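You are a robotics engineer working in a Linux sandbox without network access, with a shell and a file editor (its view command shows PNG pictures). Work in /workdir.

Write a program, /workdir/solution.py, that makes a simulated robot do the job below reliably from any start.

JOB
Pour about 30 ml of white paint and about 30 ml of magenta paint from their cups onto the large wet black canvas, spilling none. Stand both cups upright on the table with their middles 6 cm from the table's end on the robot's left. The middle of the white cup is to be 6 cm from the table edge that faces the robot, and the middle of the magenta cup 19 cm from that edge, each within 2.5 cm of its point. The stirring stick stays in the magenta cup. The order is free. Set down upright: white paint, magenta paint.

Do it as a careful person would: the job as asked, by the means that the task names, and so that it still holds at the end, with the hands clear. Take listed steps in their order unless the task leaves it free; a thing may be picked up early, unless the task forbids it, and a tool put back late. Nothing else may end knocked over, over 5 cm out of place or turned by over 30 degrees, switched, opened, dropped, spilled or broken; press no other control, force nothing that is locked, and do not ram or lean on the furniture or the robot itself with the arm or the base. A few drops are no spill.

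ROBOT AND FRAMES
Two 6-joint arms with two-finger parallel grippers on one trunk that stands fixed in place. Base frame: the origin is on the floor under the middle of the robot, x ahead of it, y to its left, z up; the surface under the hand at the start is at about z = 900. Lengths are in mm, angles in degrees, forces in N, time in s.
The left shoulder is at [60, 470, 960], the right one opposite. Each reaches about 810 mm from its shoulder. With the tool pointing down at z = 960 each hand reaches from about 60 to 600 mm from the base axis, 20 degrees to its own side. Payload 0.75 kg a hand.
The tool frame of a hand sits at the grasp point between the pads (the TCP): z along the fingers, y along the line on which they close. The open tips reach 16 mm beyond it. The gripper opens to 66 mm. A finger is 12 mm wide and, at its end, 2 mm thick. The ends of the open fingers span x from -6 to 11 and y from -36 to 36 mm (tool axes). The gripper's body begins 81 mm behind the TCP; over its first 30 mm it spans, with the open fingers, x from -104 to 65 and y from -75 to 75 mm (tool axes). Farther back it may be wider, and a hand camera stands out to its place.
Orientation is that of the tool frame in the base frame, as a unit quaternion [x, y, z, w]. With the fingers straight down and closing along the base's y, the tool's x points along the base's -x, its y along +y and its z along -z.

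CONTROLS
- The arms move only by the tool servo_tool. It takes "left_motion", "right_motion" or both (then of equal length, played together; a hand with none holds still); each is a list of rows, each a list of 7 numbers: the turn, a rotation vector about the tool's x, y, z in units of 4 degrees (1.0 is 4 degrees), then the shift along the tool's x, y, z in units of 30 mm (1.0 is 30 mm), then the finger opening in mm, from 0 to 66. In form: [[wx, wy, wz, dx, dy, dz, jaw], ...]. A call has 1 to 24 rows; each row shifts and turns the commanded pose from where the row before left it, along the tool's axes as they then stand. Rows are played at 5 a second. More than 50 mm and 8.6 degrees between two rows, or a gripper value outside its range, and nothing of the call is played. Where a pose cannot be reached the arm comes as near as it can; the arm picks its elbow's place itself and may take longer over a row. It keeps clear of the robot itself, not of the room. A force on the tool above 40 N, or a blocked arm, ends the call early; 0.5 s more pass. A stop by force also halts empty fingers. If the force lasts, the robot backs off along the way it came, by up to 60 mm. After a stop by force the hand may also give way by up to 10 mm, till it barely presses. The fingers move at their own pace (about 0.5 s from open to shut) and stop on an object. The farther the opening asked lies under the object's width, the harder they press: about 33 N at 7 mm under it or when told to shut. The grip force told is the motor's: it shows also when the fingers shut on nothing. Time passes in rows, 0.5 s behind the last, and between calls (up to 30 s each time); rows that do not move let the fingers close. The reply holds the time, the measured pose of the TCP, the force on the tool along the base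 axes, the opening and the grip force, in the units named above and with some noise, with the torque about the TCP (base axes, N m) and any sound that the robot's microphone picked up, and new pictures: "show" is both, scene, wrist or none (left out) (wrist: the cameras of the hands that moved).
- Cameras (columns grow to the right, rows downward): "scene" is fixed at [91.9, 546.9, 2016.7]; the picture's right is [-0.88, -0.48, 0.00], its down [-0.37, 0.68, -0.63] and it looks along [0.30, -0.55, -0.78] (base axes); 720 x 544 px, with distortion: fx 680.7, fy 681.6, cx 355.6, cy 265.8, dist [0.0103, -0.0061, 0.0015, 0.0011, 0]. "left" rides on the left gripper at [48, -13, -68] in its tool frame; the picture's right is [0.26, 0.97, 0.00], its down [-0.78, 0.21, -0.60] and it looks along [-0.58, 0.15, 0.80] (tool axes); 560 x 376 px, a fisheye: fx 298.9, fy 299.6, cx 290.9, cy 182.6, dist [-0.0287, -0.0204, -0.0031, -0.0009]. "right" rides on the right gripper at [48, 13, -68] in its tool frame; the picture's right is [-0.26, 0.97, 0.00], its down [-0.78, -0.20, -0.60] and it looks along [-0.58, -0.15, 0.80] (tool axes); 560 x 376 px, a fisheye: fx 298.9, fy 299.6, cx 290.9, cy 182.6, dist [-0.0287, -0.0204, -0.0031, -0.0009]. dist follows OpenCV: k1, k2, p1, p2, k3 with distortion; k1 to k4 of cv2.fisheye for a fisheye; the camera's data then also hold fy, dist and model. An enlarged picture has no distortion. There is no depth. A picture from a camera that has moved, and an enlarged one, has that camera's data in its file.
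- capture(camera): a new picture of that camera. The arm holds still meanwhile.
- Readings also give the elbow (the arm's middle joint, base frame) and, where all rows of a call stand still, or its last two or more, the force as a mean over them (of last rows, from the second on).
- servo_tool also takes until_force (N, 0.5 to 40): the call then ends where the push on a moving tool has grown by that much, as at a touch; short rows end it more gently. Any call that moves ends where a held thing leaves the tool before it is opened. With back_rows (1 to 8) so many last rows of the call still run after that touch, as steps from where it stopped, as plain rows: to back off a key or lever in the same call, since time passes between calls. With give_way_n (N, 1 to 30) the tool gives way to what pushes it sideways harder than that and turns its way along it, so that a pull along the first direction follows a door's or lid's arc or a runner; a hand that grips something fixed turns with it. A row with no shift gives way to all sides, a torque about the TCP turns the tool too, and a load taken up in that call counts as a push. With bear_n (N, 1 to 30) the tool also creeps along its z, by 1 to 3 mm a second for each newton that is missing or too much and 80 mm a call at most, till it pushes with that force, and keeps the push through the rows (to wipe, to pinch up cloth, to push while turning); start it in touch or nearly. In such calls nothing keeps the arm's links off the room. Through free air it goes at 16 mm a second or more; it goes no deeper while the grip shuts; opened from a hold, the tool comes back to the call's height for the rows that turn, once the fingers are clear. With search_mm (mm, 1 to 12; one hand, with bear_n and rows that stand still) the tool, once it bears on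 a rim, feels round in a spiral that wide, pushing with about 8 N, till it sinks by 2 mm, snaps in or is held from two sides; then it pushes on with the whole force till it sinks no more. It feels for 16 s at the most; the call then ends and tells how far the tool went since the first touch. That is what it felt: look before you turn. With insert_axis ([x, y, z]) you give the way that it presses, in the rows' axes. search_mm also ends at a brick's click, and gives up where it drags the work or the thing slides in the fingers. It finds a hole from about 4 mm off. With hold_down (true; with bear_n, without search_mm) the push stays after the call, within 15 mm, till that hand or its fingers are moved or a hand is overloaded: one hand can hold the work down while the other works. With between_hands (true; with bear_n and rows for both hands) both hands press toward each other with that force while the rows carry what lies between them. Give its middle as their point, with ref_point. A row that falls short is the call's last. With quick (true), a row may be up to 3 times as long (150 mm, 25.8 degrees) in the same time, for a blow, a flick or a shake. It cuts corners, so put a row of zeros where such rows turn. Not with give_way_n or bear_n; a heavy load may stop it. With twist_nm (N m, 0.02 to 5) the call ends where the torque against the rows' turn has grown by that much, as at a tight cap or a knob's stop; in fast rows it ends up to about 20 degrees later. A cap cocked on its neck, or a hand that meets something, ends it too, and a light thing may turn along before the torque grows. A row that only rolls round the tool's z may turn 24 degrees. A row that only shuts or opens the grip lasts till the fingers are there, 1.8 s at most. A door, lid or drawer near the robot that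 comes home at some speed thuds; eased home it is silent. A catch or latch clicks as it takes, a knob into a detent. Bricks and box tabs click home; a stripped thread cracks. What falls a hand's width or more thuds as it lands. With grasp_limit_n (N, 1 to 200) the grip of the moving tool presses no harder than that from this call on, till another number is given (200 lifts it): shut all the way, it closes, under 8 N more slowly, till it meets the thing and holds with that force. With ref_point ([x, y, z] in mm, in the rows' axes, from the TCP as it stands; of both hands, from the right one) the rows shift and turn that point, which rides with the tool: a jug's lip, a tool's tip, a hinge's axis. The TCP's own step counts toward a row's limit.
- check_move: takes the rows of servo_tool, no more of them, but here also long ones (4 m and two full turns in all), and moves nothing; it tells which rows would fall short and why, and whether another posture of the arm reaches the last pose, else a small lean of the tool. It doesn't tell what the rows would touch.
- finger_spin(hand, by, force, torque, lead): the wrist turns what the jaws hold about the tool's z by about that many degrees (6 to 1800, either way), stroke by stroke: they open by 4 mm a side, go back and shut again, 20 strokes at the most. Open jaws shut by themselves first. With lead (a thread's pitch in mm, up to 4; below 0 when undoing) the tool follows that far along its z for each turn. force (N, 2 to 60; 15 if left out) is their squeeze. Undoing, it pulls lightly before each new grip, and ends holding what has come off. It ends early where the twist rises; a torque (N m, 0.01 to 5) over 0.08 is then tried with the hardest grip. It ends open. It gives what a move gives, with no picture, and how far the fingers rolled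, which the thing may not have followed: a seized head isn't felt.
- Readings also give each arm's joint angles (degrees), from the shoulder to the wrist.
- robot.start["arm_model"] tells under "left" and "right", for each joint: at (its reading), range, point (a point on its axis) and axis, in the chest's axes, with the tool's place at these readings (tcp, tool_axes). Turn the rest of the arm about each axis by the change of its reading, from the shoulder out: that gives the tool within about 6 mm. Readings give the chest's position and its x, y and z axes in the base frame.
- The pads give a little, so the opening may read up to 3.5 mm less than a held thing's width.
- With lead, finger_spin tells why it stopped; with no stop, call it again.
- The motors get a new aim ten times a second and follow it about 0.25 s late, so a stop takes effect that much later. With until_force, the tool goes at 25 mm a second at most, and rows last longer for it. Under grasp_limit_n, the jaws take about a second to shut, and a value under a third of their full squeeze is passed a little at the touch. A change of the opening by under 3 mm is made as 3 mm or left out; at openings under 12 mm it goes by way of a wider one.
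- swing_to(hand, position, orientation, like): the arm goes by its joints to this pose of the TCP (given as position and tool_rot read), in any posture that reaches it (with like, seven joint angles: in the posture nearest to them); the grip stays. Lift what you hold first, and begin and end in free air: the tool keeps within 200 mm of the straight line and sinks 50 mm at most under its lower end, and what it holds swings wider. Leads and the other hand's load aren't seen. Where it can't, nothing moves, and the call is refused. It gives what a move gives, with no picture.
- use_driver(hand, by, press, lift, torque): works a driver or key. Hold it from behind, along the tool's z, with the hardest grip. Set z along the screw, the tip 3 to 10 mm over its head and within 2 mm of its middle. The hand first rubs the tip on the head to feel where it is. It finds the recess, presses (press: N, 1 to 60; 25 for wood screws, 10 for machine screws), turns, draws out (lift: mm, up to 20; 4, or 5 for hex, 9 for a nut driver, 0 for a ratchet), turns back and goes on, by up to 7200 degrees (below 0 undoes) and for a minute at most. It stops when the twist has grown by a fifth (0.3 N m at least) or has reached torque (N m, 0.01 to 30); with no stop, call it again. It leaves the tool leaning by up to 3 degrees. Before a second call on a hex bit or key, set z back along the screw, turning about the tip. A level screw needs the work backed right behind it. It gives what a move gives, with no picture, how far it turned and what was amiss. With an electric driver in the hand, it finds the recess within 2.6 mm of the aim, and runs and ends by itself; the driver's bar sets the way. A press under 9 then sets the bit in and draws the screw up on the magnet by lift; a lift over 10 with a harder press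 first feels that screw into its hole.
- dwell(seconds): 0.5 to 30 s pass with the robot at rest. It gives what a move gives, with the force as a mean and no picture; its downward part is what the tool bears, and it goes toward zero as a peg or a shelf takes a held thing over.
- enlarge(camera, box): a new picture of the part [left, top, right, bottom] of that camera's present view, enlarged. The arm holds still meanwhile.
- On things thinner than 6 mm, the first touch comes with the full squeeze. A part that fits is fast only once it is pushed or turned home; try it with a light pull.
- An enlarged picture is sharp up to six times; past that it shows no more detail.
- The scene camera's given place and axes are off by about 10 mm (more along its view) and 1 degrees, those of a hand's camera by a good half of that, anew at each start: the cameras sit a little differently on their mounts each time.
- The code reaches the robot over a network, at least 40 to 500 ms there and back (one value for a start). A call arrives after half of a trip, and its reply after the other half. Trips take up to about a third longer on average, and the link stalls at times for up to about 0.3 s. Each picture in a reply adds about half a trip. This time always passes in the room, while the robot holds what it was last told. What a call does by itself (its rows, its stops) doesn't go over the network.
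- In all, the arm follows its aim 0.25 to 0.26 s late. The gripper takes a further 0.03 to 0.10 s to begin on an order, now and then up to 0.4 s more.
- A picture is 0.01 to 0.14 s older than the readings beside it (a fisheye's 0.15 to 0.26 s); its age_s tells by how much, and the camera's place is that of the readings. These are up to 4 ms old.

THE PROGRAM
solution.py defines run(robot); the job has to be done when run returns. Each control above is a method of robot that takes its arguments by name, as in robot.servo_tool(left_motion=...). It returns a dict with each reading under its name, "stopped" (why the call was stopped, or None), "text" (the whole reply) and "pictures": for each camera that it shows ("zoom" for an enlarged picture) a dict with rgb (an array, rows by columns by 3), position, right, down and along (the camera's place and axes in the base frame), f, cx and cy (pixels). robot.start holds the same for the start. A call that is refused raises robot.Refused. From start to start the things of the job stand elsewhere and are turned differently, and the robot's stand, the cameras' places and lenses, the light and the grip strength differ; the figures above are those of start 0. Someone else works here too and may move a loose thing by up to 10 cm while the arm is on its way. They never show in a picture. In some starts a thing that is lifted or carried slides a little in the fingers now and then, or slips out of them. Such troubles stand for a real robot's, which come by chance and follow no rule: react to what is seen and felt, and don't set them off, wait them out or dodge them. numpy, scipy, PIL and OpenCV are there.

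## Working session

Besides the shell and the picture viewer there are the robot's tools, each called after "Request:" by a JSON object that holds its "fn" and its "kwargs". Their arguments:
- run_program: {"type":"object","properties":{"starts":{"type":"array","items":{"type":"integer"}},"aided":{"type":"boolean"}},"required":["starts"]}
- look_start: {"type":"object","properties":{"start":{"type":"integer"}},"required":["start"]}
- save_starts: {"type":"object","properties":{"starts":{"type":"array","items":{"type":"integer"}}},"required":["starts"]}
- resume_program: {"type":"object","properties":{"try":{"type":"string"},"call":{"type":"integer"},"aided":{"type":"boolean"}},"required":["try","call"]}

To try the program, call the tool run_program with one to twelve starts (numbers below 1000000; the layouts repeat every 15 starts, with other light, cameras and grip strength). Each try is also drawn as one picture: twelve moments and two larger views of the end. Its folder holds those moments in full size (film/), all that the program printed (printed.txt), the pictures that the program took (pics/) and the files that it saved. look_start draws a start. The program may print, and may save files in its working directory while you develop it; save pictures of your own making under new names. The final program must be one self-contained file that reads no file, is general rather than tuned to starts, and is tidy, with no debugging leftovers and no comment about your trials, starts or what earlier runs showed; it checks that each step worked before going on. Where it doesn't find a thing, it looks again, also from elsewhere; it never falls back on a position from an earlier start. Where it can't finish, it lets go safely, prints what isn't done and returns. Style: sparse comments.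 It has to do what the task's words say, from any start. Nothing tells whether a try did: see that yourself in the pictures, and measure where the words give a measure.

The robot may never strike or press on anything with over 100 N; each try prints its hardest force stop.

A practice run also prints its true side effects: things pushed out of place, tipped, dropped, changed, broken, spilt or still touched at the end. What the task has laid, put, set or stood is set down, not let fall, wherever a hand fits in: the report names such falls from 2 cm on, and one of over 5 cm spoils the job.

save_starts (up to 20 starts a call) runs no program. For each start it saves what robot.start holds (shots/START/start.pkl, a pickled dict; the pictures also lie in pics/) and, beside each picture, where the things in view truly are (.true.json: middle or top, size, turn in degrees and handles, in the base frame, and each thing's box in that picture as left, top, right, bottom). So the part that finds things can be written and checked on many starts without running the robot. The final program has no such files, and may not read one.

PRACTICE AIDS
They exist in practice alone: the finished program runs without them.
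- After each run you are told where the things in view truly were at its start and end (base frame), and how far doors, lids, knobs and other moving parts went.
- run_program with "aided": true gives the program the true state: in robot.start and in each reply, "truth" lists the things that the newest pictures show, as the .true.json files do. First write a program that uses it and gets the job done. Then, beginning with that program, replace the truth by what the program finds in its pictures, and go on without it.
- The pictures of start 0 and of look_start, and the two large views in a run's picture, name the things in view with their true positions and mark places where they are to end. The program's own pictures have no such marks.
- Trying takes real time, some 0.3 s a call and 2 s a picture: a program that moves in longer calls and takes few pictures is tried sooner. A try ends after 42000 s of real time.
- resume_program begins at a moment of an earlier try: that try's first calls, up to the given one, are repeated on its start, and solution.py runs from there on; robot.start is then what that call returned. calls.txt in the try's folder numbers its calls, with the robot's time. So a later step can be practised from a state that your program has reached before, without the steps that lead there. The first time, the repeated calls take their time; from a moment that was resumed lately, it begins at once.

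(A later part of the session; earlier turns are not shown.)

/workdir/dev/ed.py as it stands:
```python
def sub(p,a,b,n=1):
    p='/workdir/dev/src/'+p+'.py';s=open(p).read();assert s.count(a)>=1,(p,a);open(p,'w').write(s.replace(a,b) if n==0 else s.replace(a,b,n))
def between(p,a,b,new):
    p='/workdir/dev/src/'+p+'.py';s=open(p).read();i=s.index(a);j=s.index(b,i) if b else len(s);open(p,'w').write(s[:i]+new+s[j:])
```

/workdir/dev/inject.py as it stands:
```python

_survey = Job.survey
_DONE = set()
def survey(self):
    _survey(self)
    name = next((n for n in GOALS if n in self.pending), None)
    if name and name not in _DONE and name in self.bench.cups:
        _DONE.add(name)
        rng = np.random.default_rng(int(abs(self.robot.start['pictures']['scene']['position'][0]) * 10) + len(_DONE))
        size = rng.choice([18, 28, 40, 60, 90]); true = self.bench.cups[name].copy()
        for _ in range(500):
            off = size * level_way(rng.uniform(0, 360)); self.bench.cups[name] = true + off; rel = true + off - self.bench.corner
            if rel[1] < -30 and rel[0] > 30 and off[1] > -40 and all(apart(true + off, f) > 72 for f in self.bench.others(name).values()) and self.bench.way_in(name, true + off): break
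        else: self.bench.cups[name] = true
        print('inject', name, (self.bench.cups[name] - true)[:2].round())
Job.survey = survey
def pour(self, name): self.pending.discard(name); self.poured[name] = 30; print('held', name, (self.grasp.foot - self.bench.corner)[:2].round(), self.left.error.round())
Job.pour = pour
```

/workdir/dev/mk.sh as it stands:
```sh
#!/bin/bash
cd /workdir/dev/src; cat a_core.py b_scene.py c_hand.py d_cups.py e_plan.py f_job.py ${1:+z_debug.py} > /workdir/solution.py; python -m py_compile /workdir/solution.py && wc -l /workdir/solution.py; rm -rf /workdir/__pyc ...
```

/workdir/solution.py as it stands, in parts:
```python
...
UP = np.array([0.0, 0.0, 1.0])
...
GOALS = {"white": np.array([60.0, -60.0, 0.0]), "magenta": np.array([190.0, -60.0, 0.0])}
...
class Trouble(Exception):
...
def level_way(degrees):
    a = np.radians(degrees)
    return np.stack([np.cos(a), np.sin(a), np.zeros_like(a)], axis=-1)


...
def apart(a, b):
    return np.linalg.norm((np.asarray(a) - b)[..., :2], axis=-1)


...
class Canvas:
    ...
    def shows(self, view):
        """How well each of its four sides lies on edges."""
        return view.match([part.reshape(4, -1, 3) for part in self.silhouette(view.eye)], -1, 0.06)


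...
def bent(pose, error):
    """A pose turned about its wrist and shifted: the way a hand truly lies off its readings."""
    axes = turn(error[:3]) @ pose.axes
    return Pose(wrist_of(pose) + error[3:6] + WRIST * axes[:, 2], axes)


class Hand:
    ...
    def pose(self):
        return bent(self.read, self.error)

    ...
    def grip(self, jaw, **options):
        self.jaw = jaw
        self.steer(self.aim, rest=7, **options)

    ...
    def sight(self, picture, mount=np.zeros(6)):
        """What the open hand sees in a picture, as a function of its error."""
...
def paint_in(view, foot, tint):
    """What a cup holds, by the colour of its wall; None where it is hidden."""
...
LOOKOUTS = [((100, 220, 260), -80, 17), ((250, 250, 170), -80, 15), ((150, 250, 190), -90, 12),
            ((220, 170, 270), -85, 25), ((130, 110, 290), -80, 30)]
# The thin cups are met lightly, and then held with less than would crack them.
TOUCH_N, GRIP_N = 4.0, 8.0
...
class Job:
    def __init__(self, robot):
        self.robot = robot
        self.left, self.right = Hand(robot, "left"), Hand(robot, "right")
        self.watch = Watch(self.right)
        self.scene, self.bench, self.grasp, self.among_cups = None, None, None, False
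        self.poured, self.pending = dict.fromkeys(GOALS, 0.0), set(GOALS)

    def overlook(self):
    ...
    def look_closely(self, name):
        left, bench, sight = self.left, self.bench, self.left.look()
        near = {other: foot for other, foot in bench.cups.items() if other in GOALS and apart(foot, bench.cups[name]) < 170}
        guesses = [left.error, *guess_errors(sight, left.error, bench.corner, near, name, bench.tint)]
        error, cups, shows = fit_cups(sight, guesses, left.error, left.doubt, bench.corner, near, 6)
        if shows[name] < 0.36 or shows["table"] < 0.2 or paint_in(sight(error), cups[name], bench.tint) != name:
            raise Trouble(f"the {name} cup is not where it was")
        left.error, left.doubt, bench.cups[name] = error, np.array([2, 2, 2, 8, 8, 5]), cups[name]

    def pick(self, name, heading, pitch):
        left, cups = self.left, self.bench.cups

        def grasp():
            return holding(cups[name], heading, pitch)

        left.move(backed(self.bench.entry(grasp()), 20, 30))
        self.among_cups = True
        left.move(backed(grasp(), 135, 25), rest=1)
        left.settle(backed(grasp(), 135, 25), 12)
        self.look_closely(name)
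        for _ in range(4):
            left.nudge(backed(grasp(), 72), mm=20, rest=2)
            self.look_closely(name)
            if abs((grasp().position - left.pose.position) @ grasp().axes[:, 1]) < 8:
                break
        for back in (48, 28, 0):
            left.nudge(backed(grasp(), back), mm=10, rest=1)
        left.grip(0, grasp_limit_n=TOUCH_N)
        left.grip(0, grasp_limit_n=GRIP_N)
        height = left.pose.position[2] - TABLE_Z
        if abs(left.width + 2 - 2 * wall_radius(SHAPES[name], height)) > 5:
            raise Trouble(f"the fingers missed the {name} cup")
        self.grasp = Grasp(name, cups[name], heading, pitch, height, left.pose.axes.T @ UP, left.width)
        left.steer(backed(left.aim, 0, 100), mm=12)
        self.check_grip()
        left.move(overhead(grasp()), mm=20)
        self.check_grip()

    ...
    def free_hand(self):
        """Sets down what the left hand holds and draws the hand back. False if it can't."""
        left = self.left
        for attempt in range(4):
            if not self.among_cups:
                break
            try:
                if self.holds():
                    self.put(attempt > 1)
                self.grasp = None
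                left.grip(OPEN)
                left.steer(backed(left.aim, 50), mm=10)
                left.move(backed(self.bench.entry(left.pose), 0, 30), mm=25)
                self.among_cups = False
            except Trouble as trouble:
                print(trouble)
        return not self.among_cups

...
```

View /tmp/a.png

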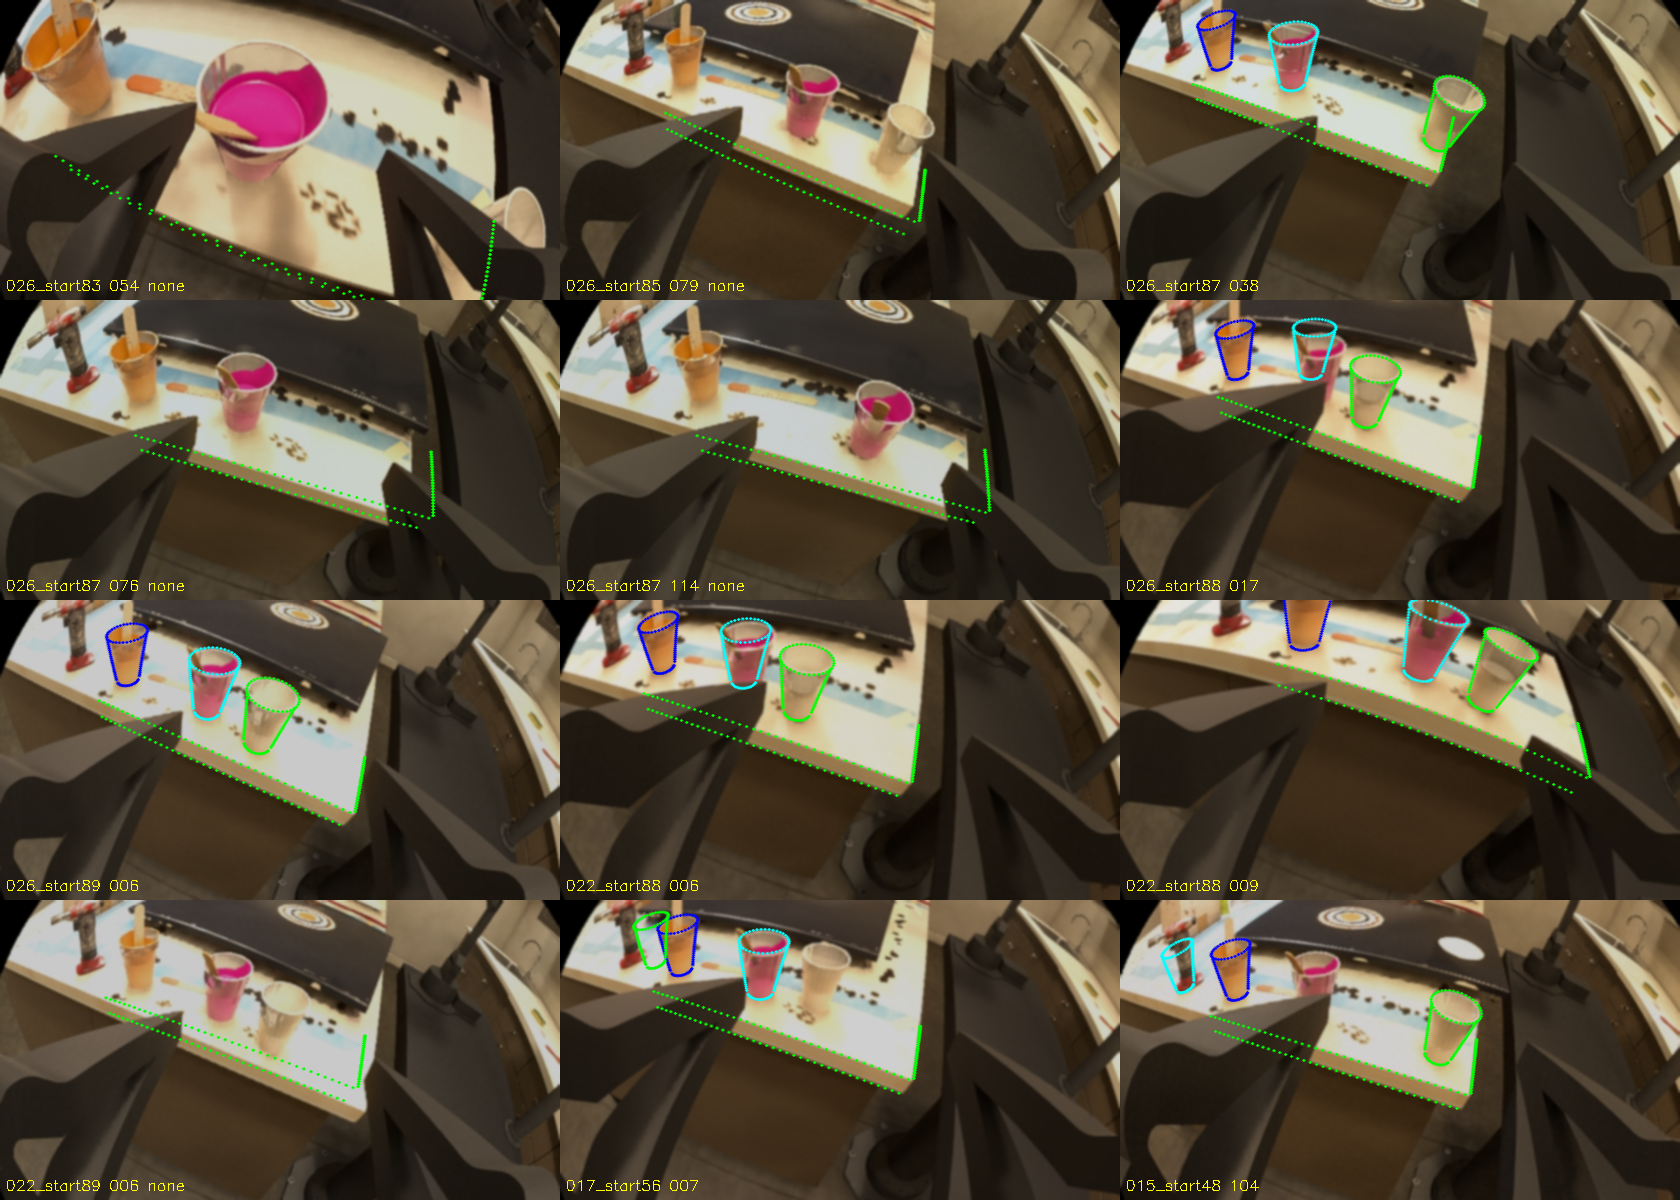

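```bash
cd /workdir/dev; python - <<'E'
from ed import *
sub('f_job','((220, 170, 270), -85, 25)','((200, 170, 270), -90, 25)')
sub('f_job','''        if shows[name] < 0.36 or shows["table"] < 0.2 or paint_in(sight(error), cups[name], bench.tint) != name:
            raise Trouble(f"the {name} cup is not where it was")
''','''        fitted = bent(left.read, error)
        seeming = left.pose.position + left.pose.axes @ fitted.axes.T @ (cups[name] + 50 * UP - fitted.position)
        if (shows[name] < 0.36 or shows["table"] < 0.2 or paint_in(sight(error), cups[name], bench.tint) != name
                or apart(seeming, bench.cups[name]) > self.leeway):
            self.leeway += 12
            raise Trouble(f"the {name} cup is not where it was")
''')
sub('f_job','''        left.grip(0, grasp_limit_n=TOUCH_N)
''','''        self.leeway = LEEWAY
        left.grip(0, grasp_limit_n=TOUCH_N)
''')
sub('f_job','''        self.poured, self.pending = dict.fromkeys(GOALS, 0.0), set(GOALS)
''','''        self.poured, self.pending, self.leeway = dict.fromkeys(GOALS, 0.0), set(GOALS), LEEWAY
''')
sub('f_job','''# The thin cups are met''','''# A cup that seems further off than this has been moved, unless a new survey finds it in the same place.
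LEEWAY = 19.0
# The thin cups are met''')
sub('f_job','except Trouble as trouble','except Exception as trouble',0)
s=open('inject.py').read().replace('[18, 28, 40, 60, 90]','[15, 20, 25, 32, 42]').replace("level_way(rng.uniform(0, 360))","level_way(rng.choice([0, 0, 180]) + rng.uniform(-35, 35))")
open('inject.py','w').write(s)
E
./mk.sh; cat inject.py >> /workdir/solution.py; python -m py_compile /workdir/solution.py; rm -rf /workdir/__pycache__
```

```text
1210 /workdir/solution.py
```

Request:
{"fn": "run_program", "kwargs": {"starts": [83,87,88,77,89,80], "aided": true}}

```text
start 83: the program ran to its end; ended at 120 s after 60 calls; force stops 0; side effects: none; picture: runs/027_start83/film.png
truly, at the start (base frame, mm): white paint cup middle [425.0, 233.0, 948.0], turned 159.0 degrees; large wet canvas middle [641.0, -178.0, 925.0], turned -171.0 degrees; island top middle [879.0, -441.0, 881.0], turned 90.0 degrees; magenta paint cup middle [559.0, 216.0, 947.0], turned 90.0 degrees; white-dipped stirring stick middle [339.0, -489.0, 901.0], turned -75.0 degrees; silicone spatula middle [440.0, -604.0, 907.0], turned -8.0 degrees; magenta-dipped stirring stick middle [564.0, 233.0, 971.0], turned 75.0 degrees; navy-dipped stirring stick middle [670.0, -582.0, 971.0], turned -157.0 degrees
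truly, at the end (base frame, mm): white paint cup middle [348.0, 229.0, 948.0], turned 159.0 degrees; large wet canvas middle [641.0, -178.0, 925.0], turned -171.0 degrees; island top middle [879.0, -441.0, 881.0], turned 90.0 degrees; magenta paint cup middle [477.0, 226.0, 947.0], turned 91.0 degrees; white-dipped stirring stick middle [339.0, -489.0, 901.0], turned -75.0 degrees; silicone spatula middle [440.0, -604.0, 907.0], turned -8.0 degrees; magenta-dipped stirring stick middle [483.0, 241.0, 970.0], turned 73.0 degrees; navy-dipped stirring stick middle [670.0, -582.0, 971.0], turned -157.0 degrees; measuring jug middle [697.0, -575.0, 962.0], turned -171.0 degrees; water spray bottle trigger middle [630.0, -793.0, 1080.0], turned to -0.0 degrees (shut 0.0, open 20.0)
truly, parts that move: water spray bottle trigger turns from 0 (shut) to 20 (open) degrees: -0 at the start, -0 to -0 on the way, -0 at the end; torch gas knob turns from 0 (shut) to 90 (open) degrees: 0 at the start, 0 to 0 on the way, 0 at the end; torch igniter button slides from 0 (shut) to 6 (open) mm: -0 at the start, -0 to -0 on the way, -0 at the end
inject white [-15.  -3.]
held white [138. -55.] [  2.  -2.  -2. -11.  -1.   5.]
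inject magenta [24.  7.]
the magenta cup is not where it was
held magenta [274. -72.] [  1.  -3.  -1. -10.  -0.   2.]

start 87: the program ran to its end; ended at 140 s after 68 calls; force stops 0; side effects: none; picture: runs/027_start87/film.png
truly, at the start (base frame, mm): white paint cup middle [495.0, 200.0, 948.0], turned 65.0 degrees; large wet canvas middle [627.0, -146.0, 925.0], turned 178.0 degrees; island top middle [929.0, -491.0, 881.0], turned 90.0 degrees; magenta paint cup middle [609.0, 166.0, 947.0], turned 90.0 degrees; white-dipped stirring stick middle [389.0, -539.0, 901.0], turned -75.0 degrees; silicone spatula middle [490.0, -654.0, 907.0], turned -8.0 degrees
truly, at the end (base frame, mm): white paint cup middle [397.0, 177.0, 948.0], turned 65.0 degrees; large wet canvas middle [627.0, -146.0, 925.0], turned 178.0 degrees; island top middle [929.0, -491.0, 881.0], turned 90.0 degrees; magenta paint cup middle [530.0, 180.0, 947.0], turned 86.0 degrees; white-dipped stirring stick middle [389.0, -539.0, 901.0], turned -75.0 degrees; magenta-dipped stirring stick middle [534.0, 196.0, 970.0], turned 75.0 degrees; silicone spatula middle [490.0, -654.0, 907.0], turned -8.0 degrees; navy-dipped stirring stick middle [720.0, -632.0, 971.0], turned -157.0 degrees
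truly, parts that move: torch gas knob turns from 0 (shut) to 90 (open) degrees: 0 at the start, 0 to 0 on the way, 0 at the end; torch igniter button slides from 0 (shut) to 6 (open) mm: -0 at the start, -0 to -0 on the way, -0 at the end
inject white [-21. -14.]
the white cup is not where it was
held white [159. -38.] [ -1.   3.  -0. -17.  -3.   5.]
inject magenta [-19.  -7.]
the magenta cup is not where it was
held magenta [272. -72.] [ -1.   3.  -0. -19.  -1.   6.]

start 88: the program ran to its end; ended at 154 s after 72 calls; force stops 0; side effects: none; picture: runs/027_start88/film.png
truly, at the start (base frame, mm): white paint cup middle [468.0, 181.0, 948.0], turned 165.0 degrees; large wet canvas middle [666.0, -211.0, 925.0], turned -170.0 degrees; island top middle [879.0, -491.0, 881.0], turned 90.0 degrees; magenta paint cup middle [559.0, 166.0, 947.0], turned 90.0 degrees; white-dipped stirring stick middle [339.0, -539.0, 901.0], turned -75.0 degrees; silicone spatula middle [440.0, -654.0, 907.0], turned -8.0 degrees; magenta-dipped stirring stick middle [564.0, 183.0, 971.0], turned 75.0 degrees; navy-dipped stirring stick middle [670.0, -632.0, 971.0], turned -157.0 degrees
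truly, at the end (base frame, mm): white paint cup middle [343.0, 179.0, 948.0], turned -176.0 degrees; large wet canvas middle [666.0, -211.0, 925.0], turned -170.0 degrees; island top middle [879.0, -491.0, 881.0], turned 90.0 degrees; magenta paint cup middle [475.0, 177.0, 947.0], turned 85.0 degrees; white-dipped stirring stick middle [339.0, -539.0, 901.0], turned -75.0 degrees; magenta-dipped stirring stick middle [482.0, 193.0, 970.0], turned 71.0 degrees; silicone spatula middle [440.0, -654.0, 907.0], turned -8.0 degrees; navy-dipped stirring stick middle [670.0, -632.0, 971.0], turned -157.0 degrees; measuring jug middle [697.0, -625.0, 962.0], turned -171.0 degrees
truly, parts that move: torch gas knob turns from 0 (shut) to 90 (open) degrees: 0 at the start, 0 to 0 on the way, 0 at the end; torch igniter button slides from 0 (shut) to 6 (open) mm: -0 at the start, -0 to -0 on the way, -0 at the end
inject white [-40. -13.]
the white cup is not where it was
held white [181. -57.] [  4.  -0.  -4.  -9. -21.   3.]
inject magenta [30. 11.]
the magenta cup is not where it was
held magenta [271. -71.] [  3.  -0.  -4.  -9. -20.   4.]

start 77: the program ran to its end; ended at 134 s after 68 calls; force stops 0; side effects: none; picture: runs/027_start77/film.png
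truly, at the start (base frame, mm): white paint cup middle [438.0, 206.0, 948.0], turned 179.0 degrees; large wet canvas middle [619.0, -235.0, 925.0], turned 10.0 degrees; island top middle [879.0, -491.0, 881.0], turned 90.0 degrees; magenta paint cup middle [559.0, 166.0, 947.0], turned 90.0 degrees; white-dipped stirring stick middle [339.0, -539.0, 901.0], turned -75.0 degrees; silicone spatula middle [440.0, -654.0, 907.0], turned -8.0 degrees; magenta-dipped stirring stick middle [564.0, 183.0, 971.0], turned 75.0 degrees; navy-dipped stirring stick middle [670.0, -632.0, 971.0], turned -157.0 degrees
truly, at the end (base frame, mm): white paint cup middle [349.0, 178.0, 948.0], turned -179.0 degrees; large wet canvas middle [619.0, -235.0, 925.0], turned 10.0 degrees; island top middle [879.0, -491.0, 881.0], turned 90.0 degrees; magenta paint cup middle [476.0, 177.0, 947.0], turned 91.0 degrees; white-dipped stirring stick middle [339.0, -539.0, 901.0], turned -75.0 degrees; magenta-dipped stirring stick middle [480.0, 193.0, 970.0], turned 79.0 degrees; silicone spatula middle [440.0, -654.0, 907.0], turned -8.0 degrees; navy-dipped stirring stick middle [670.0, -632.0, 971.0], turned -157.0 degrees; measuring jug middle [697.0, -625.0, 962.0], turned -171.0 degrees
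truly, parts that move: torch gas knob turns from 0 (shut) to 90 (open) degrees: 0 at the start, 0 to 0 on the way, 0 at the end; torch igniter button slides from 0 (shut) to 6 (open) mm: -0 at the start, -0 to -0 on the way, -0 at the end
inject white [ 29. -14.]
the white cup is not where it was
held white [151. -32.] [ -1.  -1.   2. -24.  22.   4.]
inject magenta [32. -1.]
the magenta cup is not where it was
held magenta [276. -71.] [ -2.  -1.   1. -21.  25.   3.]

start 89: the program ran to its end; ended at 118 s after 62 calls; force stops 0; side effects: none; picture: runs/027_start89/film.png
truly, at the start (base frame, mm): white paint cup middle [460.0, 139.0, 948.0], turned 115.0 degrees; large wet canvas middle [606.0, -264.0, 925.0], turned 174.0 degrees; island top middle [879.0, -541.0, 881.0], turned 90.0 degrees; magenta paint cup middle [559.0, 116.0, 947.0], turned 90.0 degrees; white-dipped stirring stick middle [339.0, -589.0, 901.0], turned -75.0 degrees; silicone spatula middle [440.0, -704.0, 907.0], turned -8.0 degrees
truly, at the end (base frame, mm): white paint cup middle [343.0, 130.0, 948.0], turned 94.0 degrees; large wet canvas middle [606.0, -264.0, 925.0], turned 174.0 degrees; island top middle [879.0, -541.0, 881.0], turned 90.0 degrees; magenta paint cup middle [476.0, 128.0, 947.0], turned 90.0 degrees; white-dipped stirring stick middle [339.0, -589.0, 901.0], turned -75.0 degrees; magenta-dipped stirring stick middle [480.0, 144.0, 970.0], turned 77.0 degrees; silicone spatula middle [440.0, -704.0, 907.0], turned -8.0 degrees; navy-dipped stirring stick middle [670.0, -682.0, 971.0], turned -157.0 degrees; measuring jug middle [697.0, -675.0, 962.0], turned -171.0 degrees
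truly, parts that move: torch gas knob turns from 0 (shut) to 90 (open) degrees: 0 at the start, 0 to 0 on the way, 0 at the end; torch igniter button slides from 0 (shut) to 6 (open) mm: -0 at the start, -0 to -0 on the way, -0 at the end
inject white [14. -5.]
held white [179. -50.] [  0.   3.   2.  21. -18.   5.]
inject magenta [30. 11.]
the magenta cup is not where it was
held magenta [273. -71.] [ -1.   2.   3.  15. -15.   3.]

start 80: the program ran to its end; ended at 139 s after 68 calls; force stops 0; side effects: none; picture: runs/027_start80/film.png
truly, at the start (base frame, mm): white paint cup middle [519.0, 252.0, 948.0], turned 5.0 degrees; large wet canvas middle [569.0, -240.0, 908.0], turned -1.0 degrees; island top middle [929.0, -441.0, 881.0], turned 90.0 degrees; magenta paint cup middle [609.0, 216.0, 947.0], turned 90.0 degrees; white-dipped stirring stick middle [389.0, -489.0, 901.0], turned -74.0 degrees; silicone spatula middle [490.0, -604.0, 907.0], turned -8.0 degrees; magenta-dipped stirring stick middle [614.0, 233.0, 971.0], turned 75.0 degrees
truly, at the end (base frame, mm): white paint cup middle [390.0, 230.0, 948.0], turned -4.0 degrees; large wet canvas middle [569.0, -240.0, 908.0], turned -1.0 degrees; island top middle [929.0, -441.0, 881.0], turned 90.0 degrees; magenta paint cup middle [521.0, 227.0, 947.0], turned 95.0 degrees; white-dipped stirring stick middle [389.0, -489.0, 901.0], turned -74.0 degrees; silicone spatula middle [490.0, -604.0, 907.0], turned -8.0 degrees; magenta-dipped stirring stick middle [530.0, 241.0, 970.0], turned 68.0 degrees; navy-dipped stirring stick middle [720.0, -582.0, 971.0], turned -157.0 degrees; measuring jug middle [747.0, -575.0, 962.0], turned -171.0 degrees
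truly, parts that move: torch gas knob turns from 0 (shut) to 90 (open) degrees: 0 at the start, 0 to 0 on the way, 0 at the end; torch igniter button slides from 0 (shut) to 6 (open) mm: -0 at the start, -0 to -0 on the way, -0 at the end
inject white [-23. -10.]
the white cup is not where it was
held white [187. -36.] [ 2.  0. -5. -8.  3.  3.]
inject magenta [-32.   3.]
the magenta cup is not where it was
held magenta [277. -72.] [ 4.  1. -4. -8.  1.  9.]
```

```bash
cd /workdir/dev; cp -r src src_v7; ./mk.sh d; cat hl.py land2.py; ls /workdir/runs/027_start80 /workdir/runs/027_start80/film
```

```text
1287 /workdir/solution.py
from rp import *
import lev
def unwrap(v,foot,sh,top=76):
    a=bearing(v.eye-foot)+np.linspace(-60,60,150);z=np.arange(top,0,-.2)
    P=np.array([arc(foot+zz*UP,wall_radius(sh,zz)-.3,a)[0] for zz in z]);return v.sample(v.rgb,v.project(P)),z
def tile(v,foot,name,text):
    im,z=unwrap(v,foot,SHAPES[name]);g=cv2.GaussianBlur(np.log(im+8),(0,0),1.5)
    im=np.clip(128+(g-cv2.GaussianBlur(g,(0,0),20))*700,0,255).astype(np.uint8).copy();l=paint_level(v,foot,name)
    for zz in range(10,76,10):cv2.putText(im,str(zz),(0,int((76-zz)*5)+4),0,.35,(0,0,0))
    if l:cv2.line(im,(135,int((76-l)*5)),(150,int((76-l)*5)),(0,255,0),1)
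    cv2.putText(im,f'{text} {l}',(0,12),0,.4,(0,0,255));return im,l
if __name__=='__main__':
  ims=[]
  for run in sorted(os.path.basename(p) for a in sys.argv[1:] for p in glob.glob(f'/workdir/runs/{a}*')):
    L=pickle.load(open(f'/workdir/runs/{run}/log.pkl','rb'));h=Hand(Fake(int(run.split('start')[1])%15),'right');T={};H={n:[] for n in GOALS}
    for i,e in enumerate(L):
        if e['kind']=='level':
            v,q=lev.fitzoom(e);im,l=tile(v,e['foot'],e['name'],f"{run[9:]} T{e['tag']}");ims.append(im);T[e['name'],e['tag']]=l
        if e['kind']=='find' and e['half']<140 and e['error'] is not None:
            h.read=Pose(*e['read']);im,l=tile(h.sight(e['zoom'])(e['error']),e['cup'][0],e['name'],f"{run[9:]} H{e['half']}");ims.append(im);H[e['name']].append(l)
    for n in GOALS:
        a,b=T.get((n,0)),T.get((n,1));print(run,n[0],'table',a,b,a and b and round(volume(SHAPES[n],a)-volume(SHAPES[n],b),1),'held',*H[n])
  grid(ims,13)
from rp import *
import json
def loadpic(f):
    d=json.load(open(f[:-4]+'.json'));d['rgb']=cv2.imread(f)[...,::-1];return d
def land(run,ims):
    n=int(run.split('start')[1]);F=sorted(glob.glob(f'/workdir/runs/{run}/pics/*scene.png'))
    L=pickle.load(open(f'/workdir/runs/{run}/log.pkl','rb'));sp=[e for e in L if e['kind']=='spot']
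    if not sp:return
    o='';first=None
    for e,f in zip(sp,F[-2:] if len(sp)>1 else F[-1:]):
        v=View(loadpic(f));c0=sp[0]['corner'];m0,a0=sp[0]['canvas']
        edges=whole_edges(v.eye,c0,[0,0])
        cam=lambda p:v.moved(turn(p[:3]),c0,p[3:6]);yaw=bearing(a0[:,0]);sag=np.degrees((950-m0[2])/305);k0=[m0[0],m0[1],yaw,sag,0]
        p=align(lambda p:[(cam(p),x,1) for x in edges],np.zeros(6),np.array([1,1,1.5,15,15,15]),[14,10,6,4,2])
        p=align(lambda p:[(cam(p),x,1) for x in edges]+[(cam(p),Canvas(*p[6:]).silhouette(v.eye),-1)],[*p,*k0],np.array([1,1,1.5,15,15,15,50,50,10,2,2]),[8,6,4,3,2],np.r_[np.zeros(6),k0])
        cv=Canvas(*p[6:]);w=cam(p);g=lattice(spread(305,1.5),spread(233,1.5),[0]).reshape(408,312,3) if 0 else None
        X,Y=np.arange(-315,100,1.5),np.arange(-243,243,1.5);Q=lattice(X,Y,[0]).reshape(len(X),len(Y),3)
        if a0[0,0]<0:Q=-Q
        if abs(a0[0,0])<.5:Q=Q[...,[1,0,2]]*[np.sign(a0[1,0]),np.sign(a0[0,1]),1]+[0,0,0];X=Y
        P=Q@cv.axes.T+cv.middle;im=w.sample(w.rgb,w.project(P));br=np.percentile(w.rgb.max(axis=2),90);mg=cv.margin(P)
        m=(im.min(axis=2)>.35*br if e['name']=='white' else im@np.float32([1,-2,1])>.3*br)&(mg>3)&(apart(P,e['spot'])<135)&(apart(P,cv.middle)>92)
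        k,lab=cv2.connectedComponents(cv2.morphologyEx(m.astype(np.uint8),cv2.MORPH_OPEN,cv2.getStructuringElement(cv2.MORPH_ELLIPSE,(21,21))))
        if k<2:continue
        b=max((P[lab==j] for j in range(1,k)),key=len);d=b.mean(0)-e['spot'];r=level_way(bearing(e['spot']-[60,470,0]))
        o+=f" {e['name'][0]} d{d[:2].round()} out {d@r:.0f} left {np.cross(r,d)[2]:.0f} r{np.sqrt(len(b)*2.25/np.pi):.0f} gap {cv.margin(b).min():.0f} (plan {cv.margin(e['spot']):.0f}) tilt{p[9:]} |"
    print(run,o);im=np.ascontiguousarray(np.clip(im/br*200,0,255).astype(np.uint8)[::-1,::-1]);im[(abs(mg)<1)[::-1,::-1]]=(0,255,0);cv2.putText(im,run[4:],(13,24),0,.5,(0,255,0));ims.append(im)
if __name__=='__main__':
    ims=[]
    for run in sorted(os.path.basename(p) for a in sys.argv[1:] for p in glob.glob(f'/workdir/runs/{a}*')):land(run,ims)
    grid(ims,5)
/workdir/runs/027_start80:
calls.txt
film
film.png
pics
printed.txt
solution.py

/workdir/runs/027_start80/film:
00_0s.png
01_10s.png
02_22s.png
03_33s.png
04_48s.png
05_61s.png
06_72s.png
07_85s.png
08_96s.png
09_110s.png
10_125s.png
11_139s.png
```

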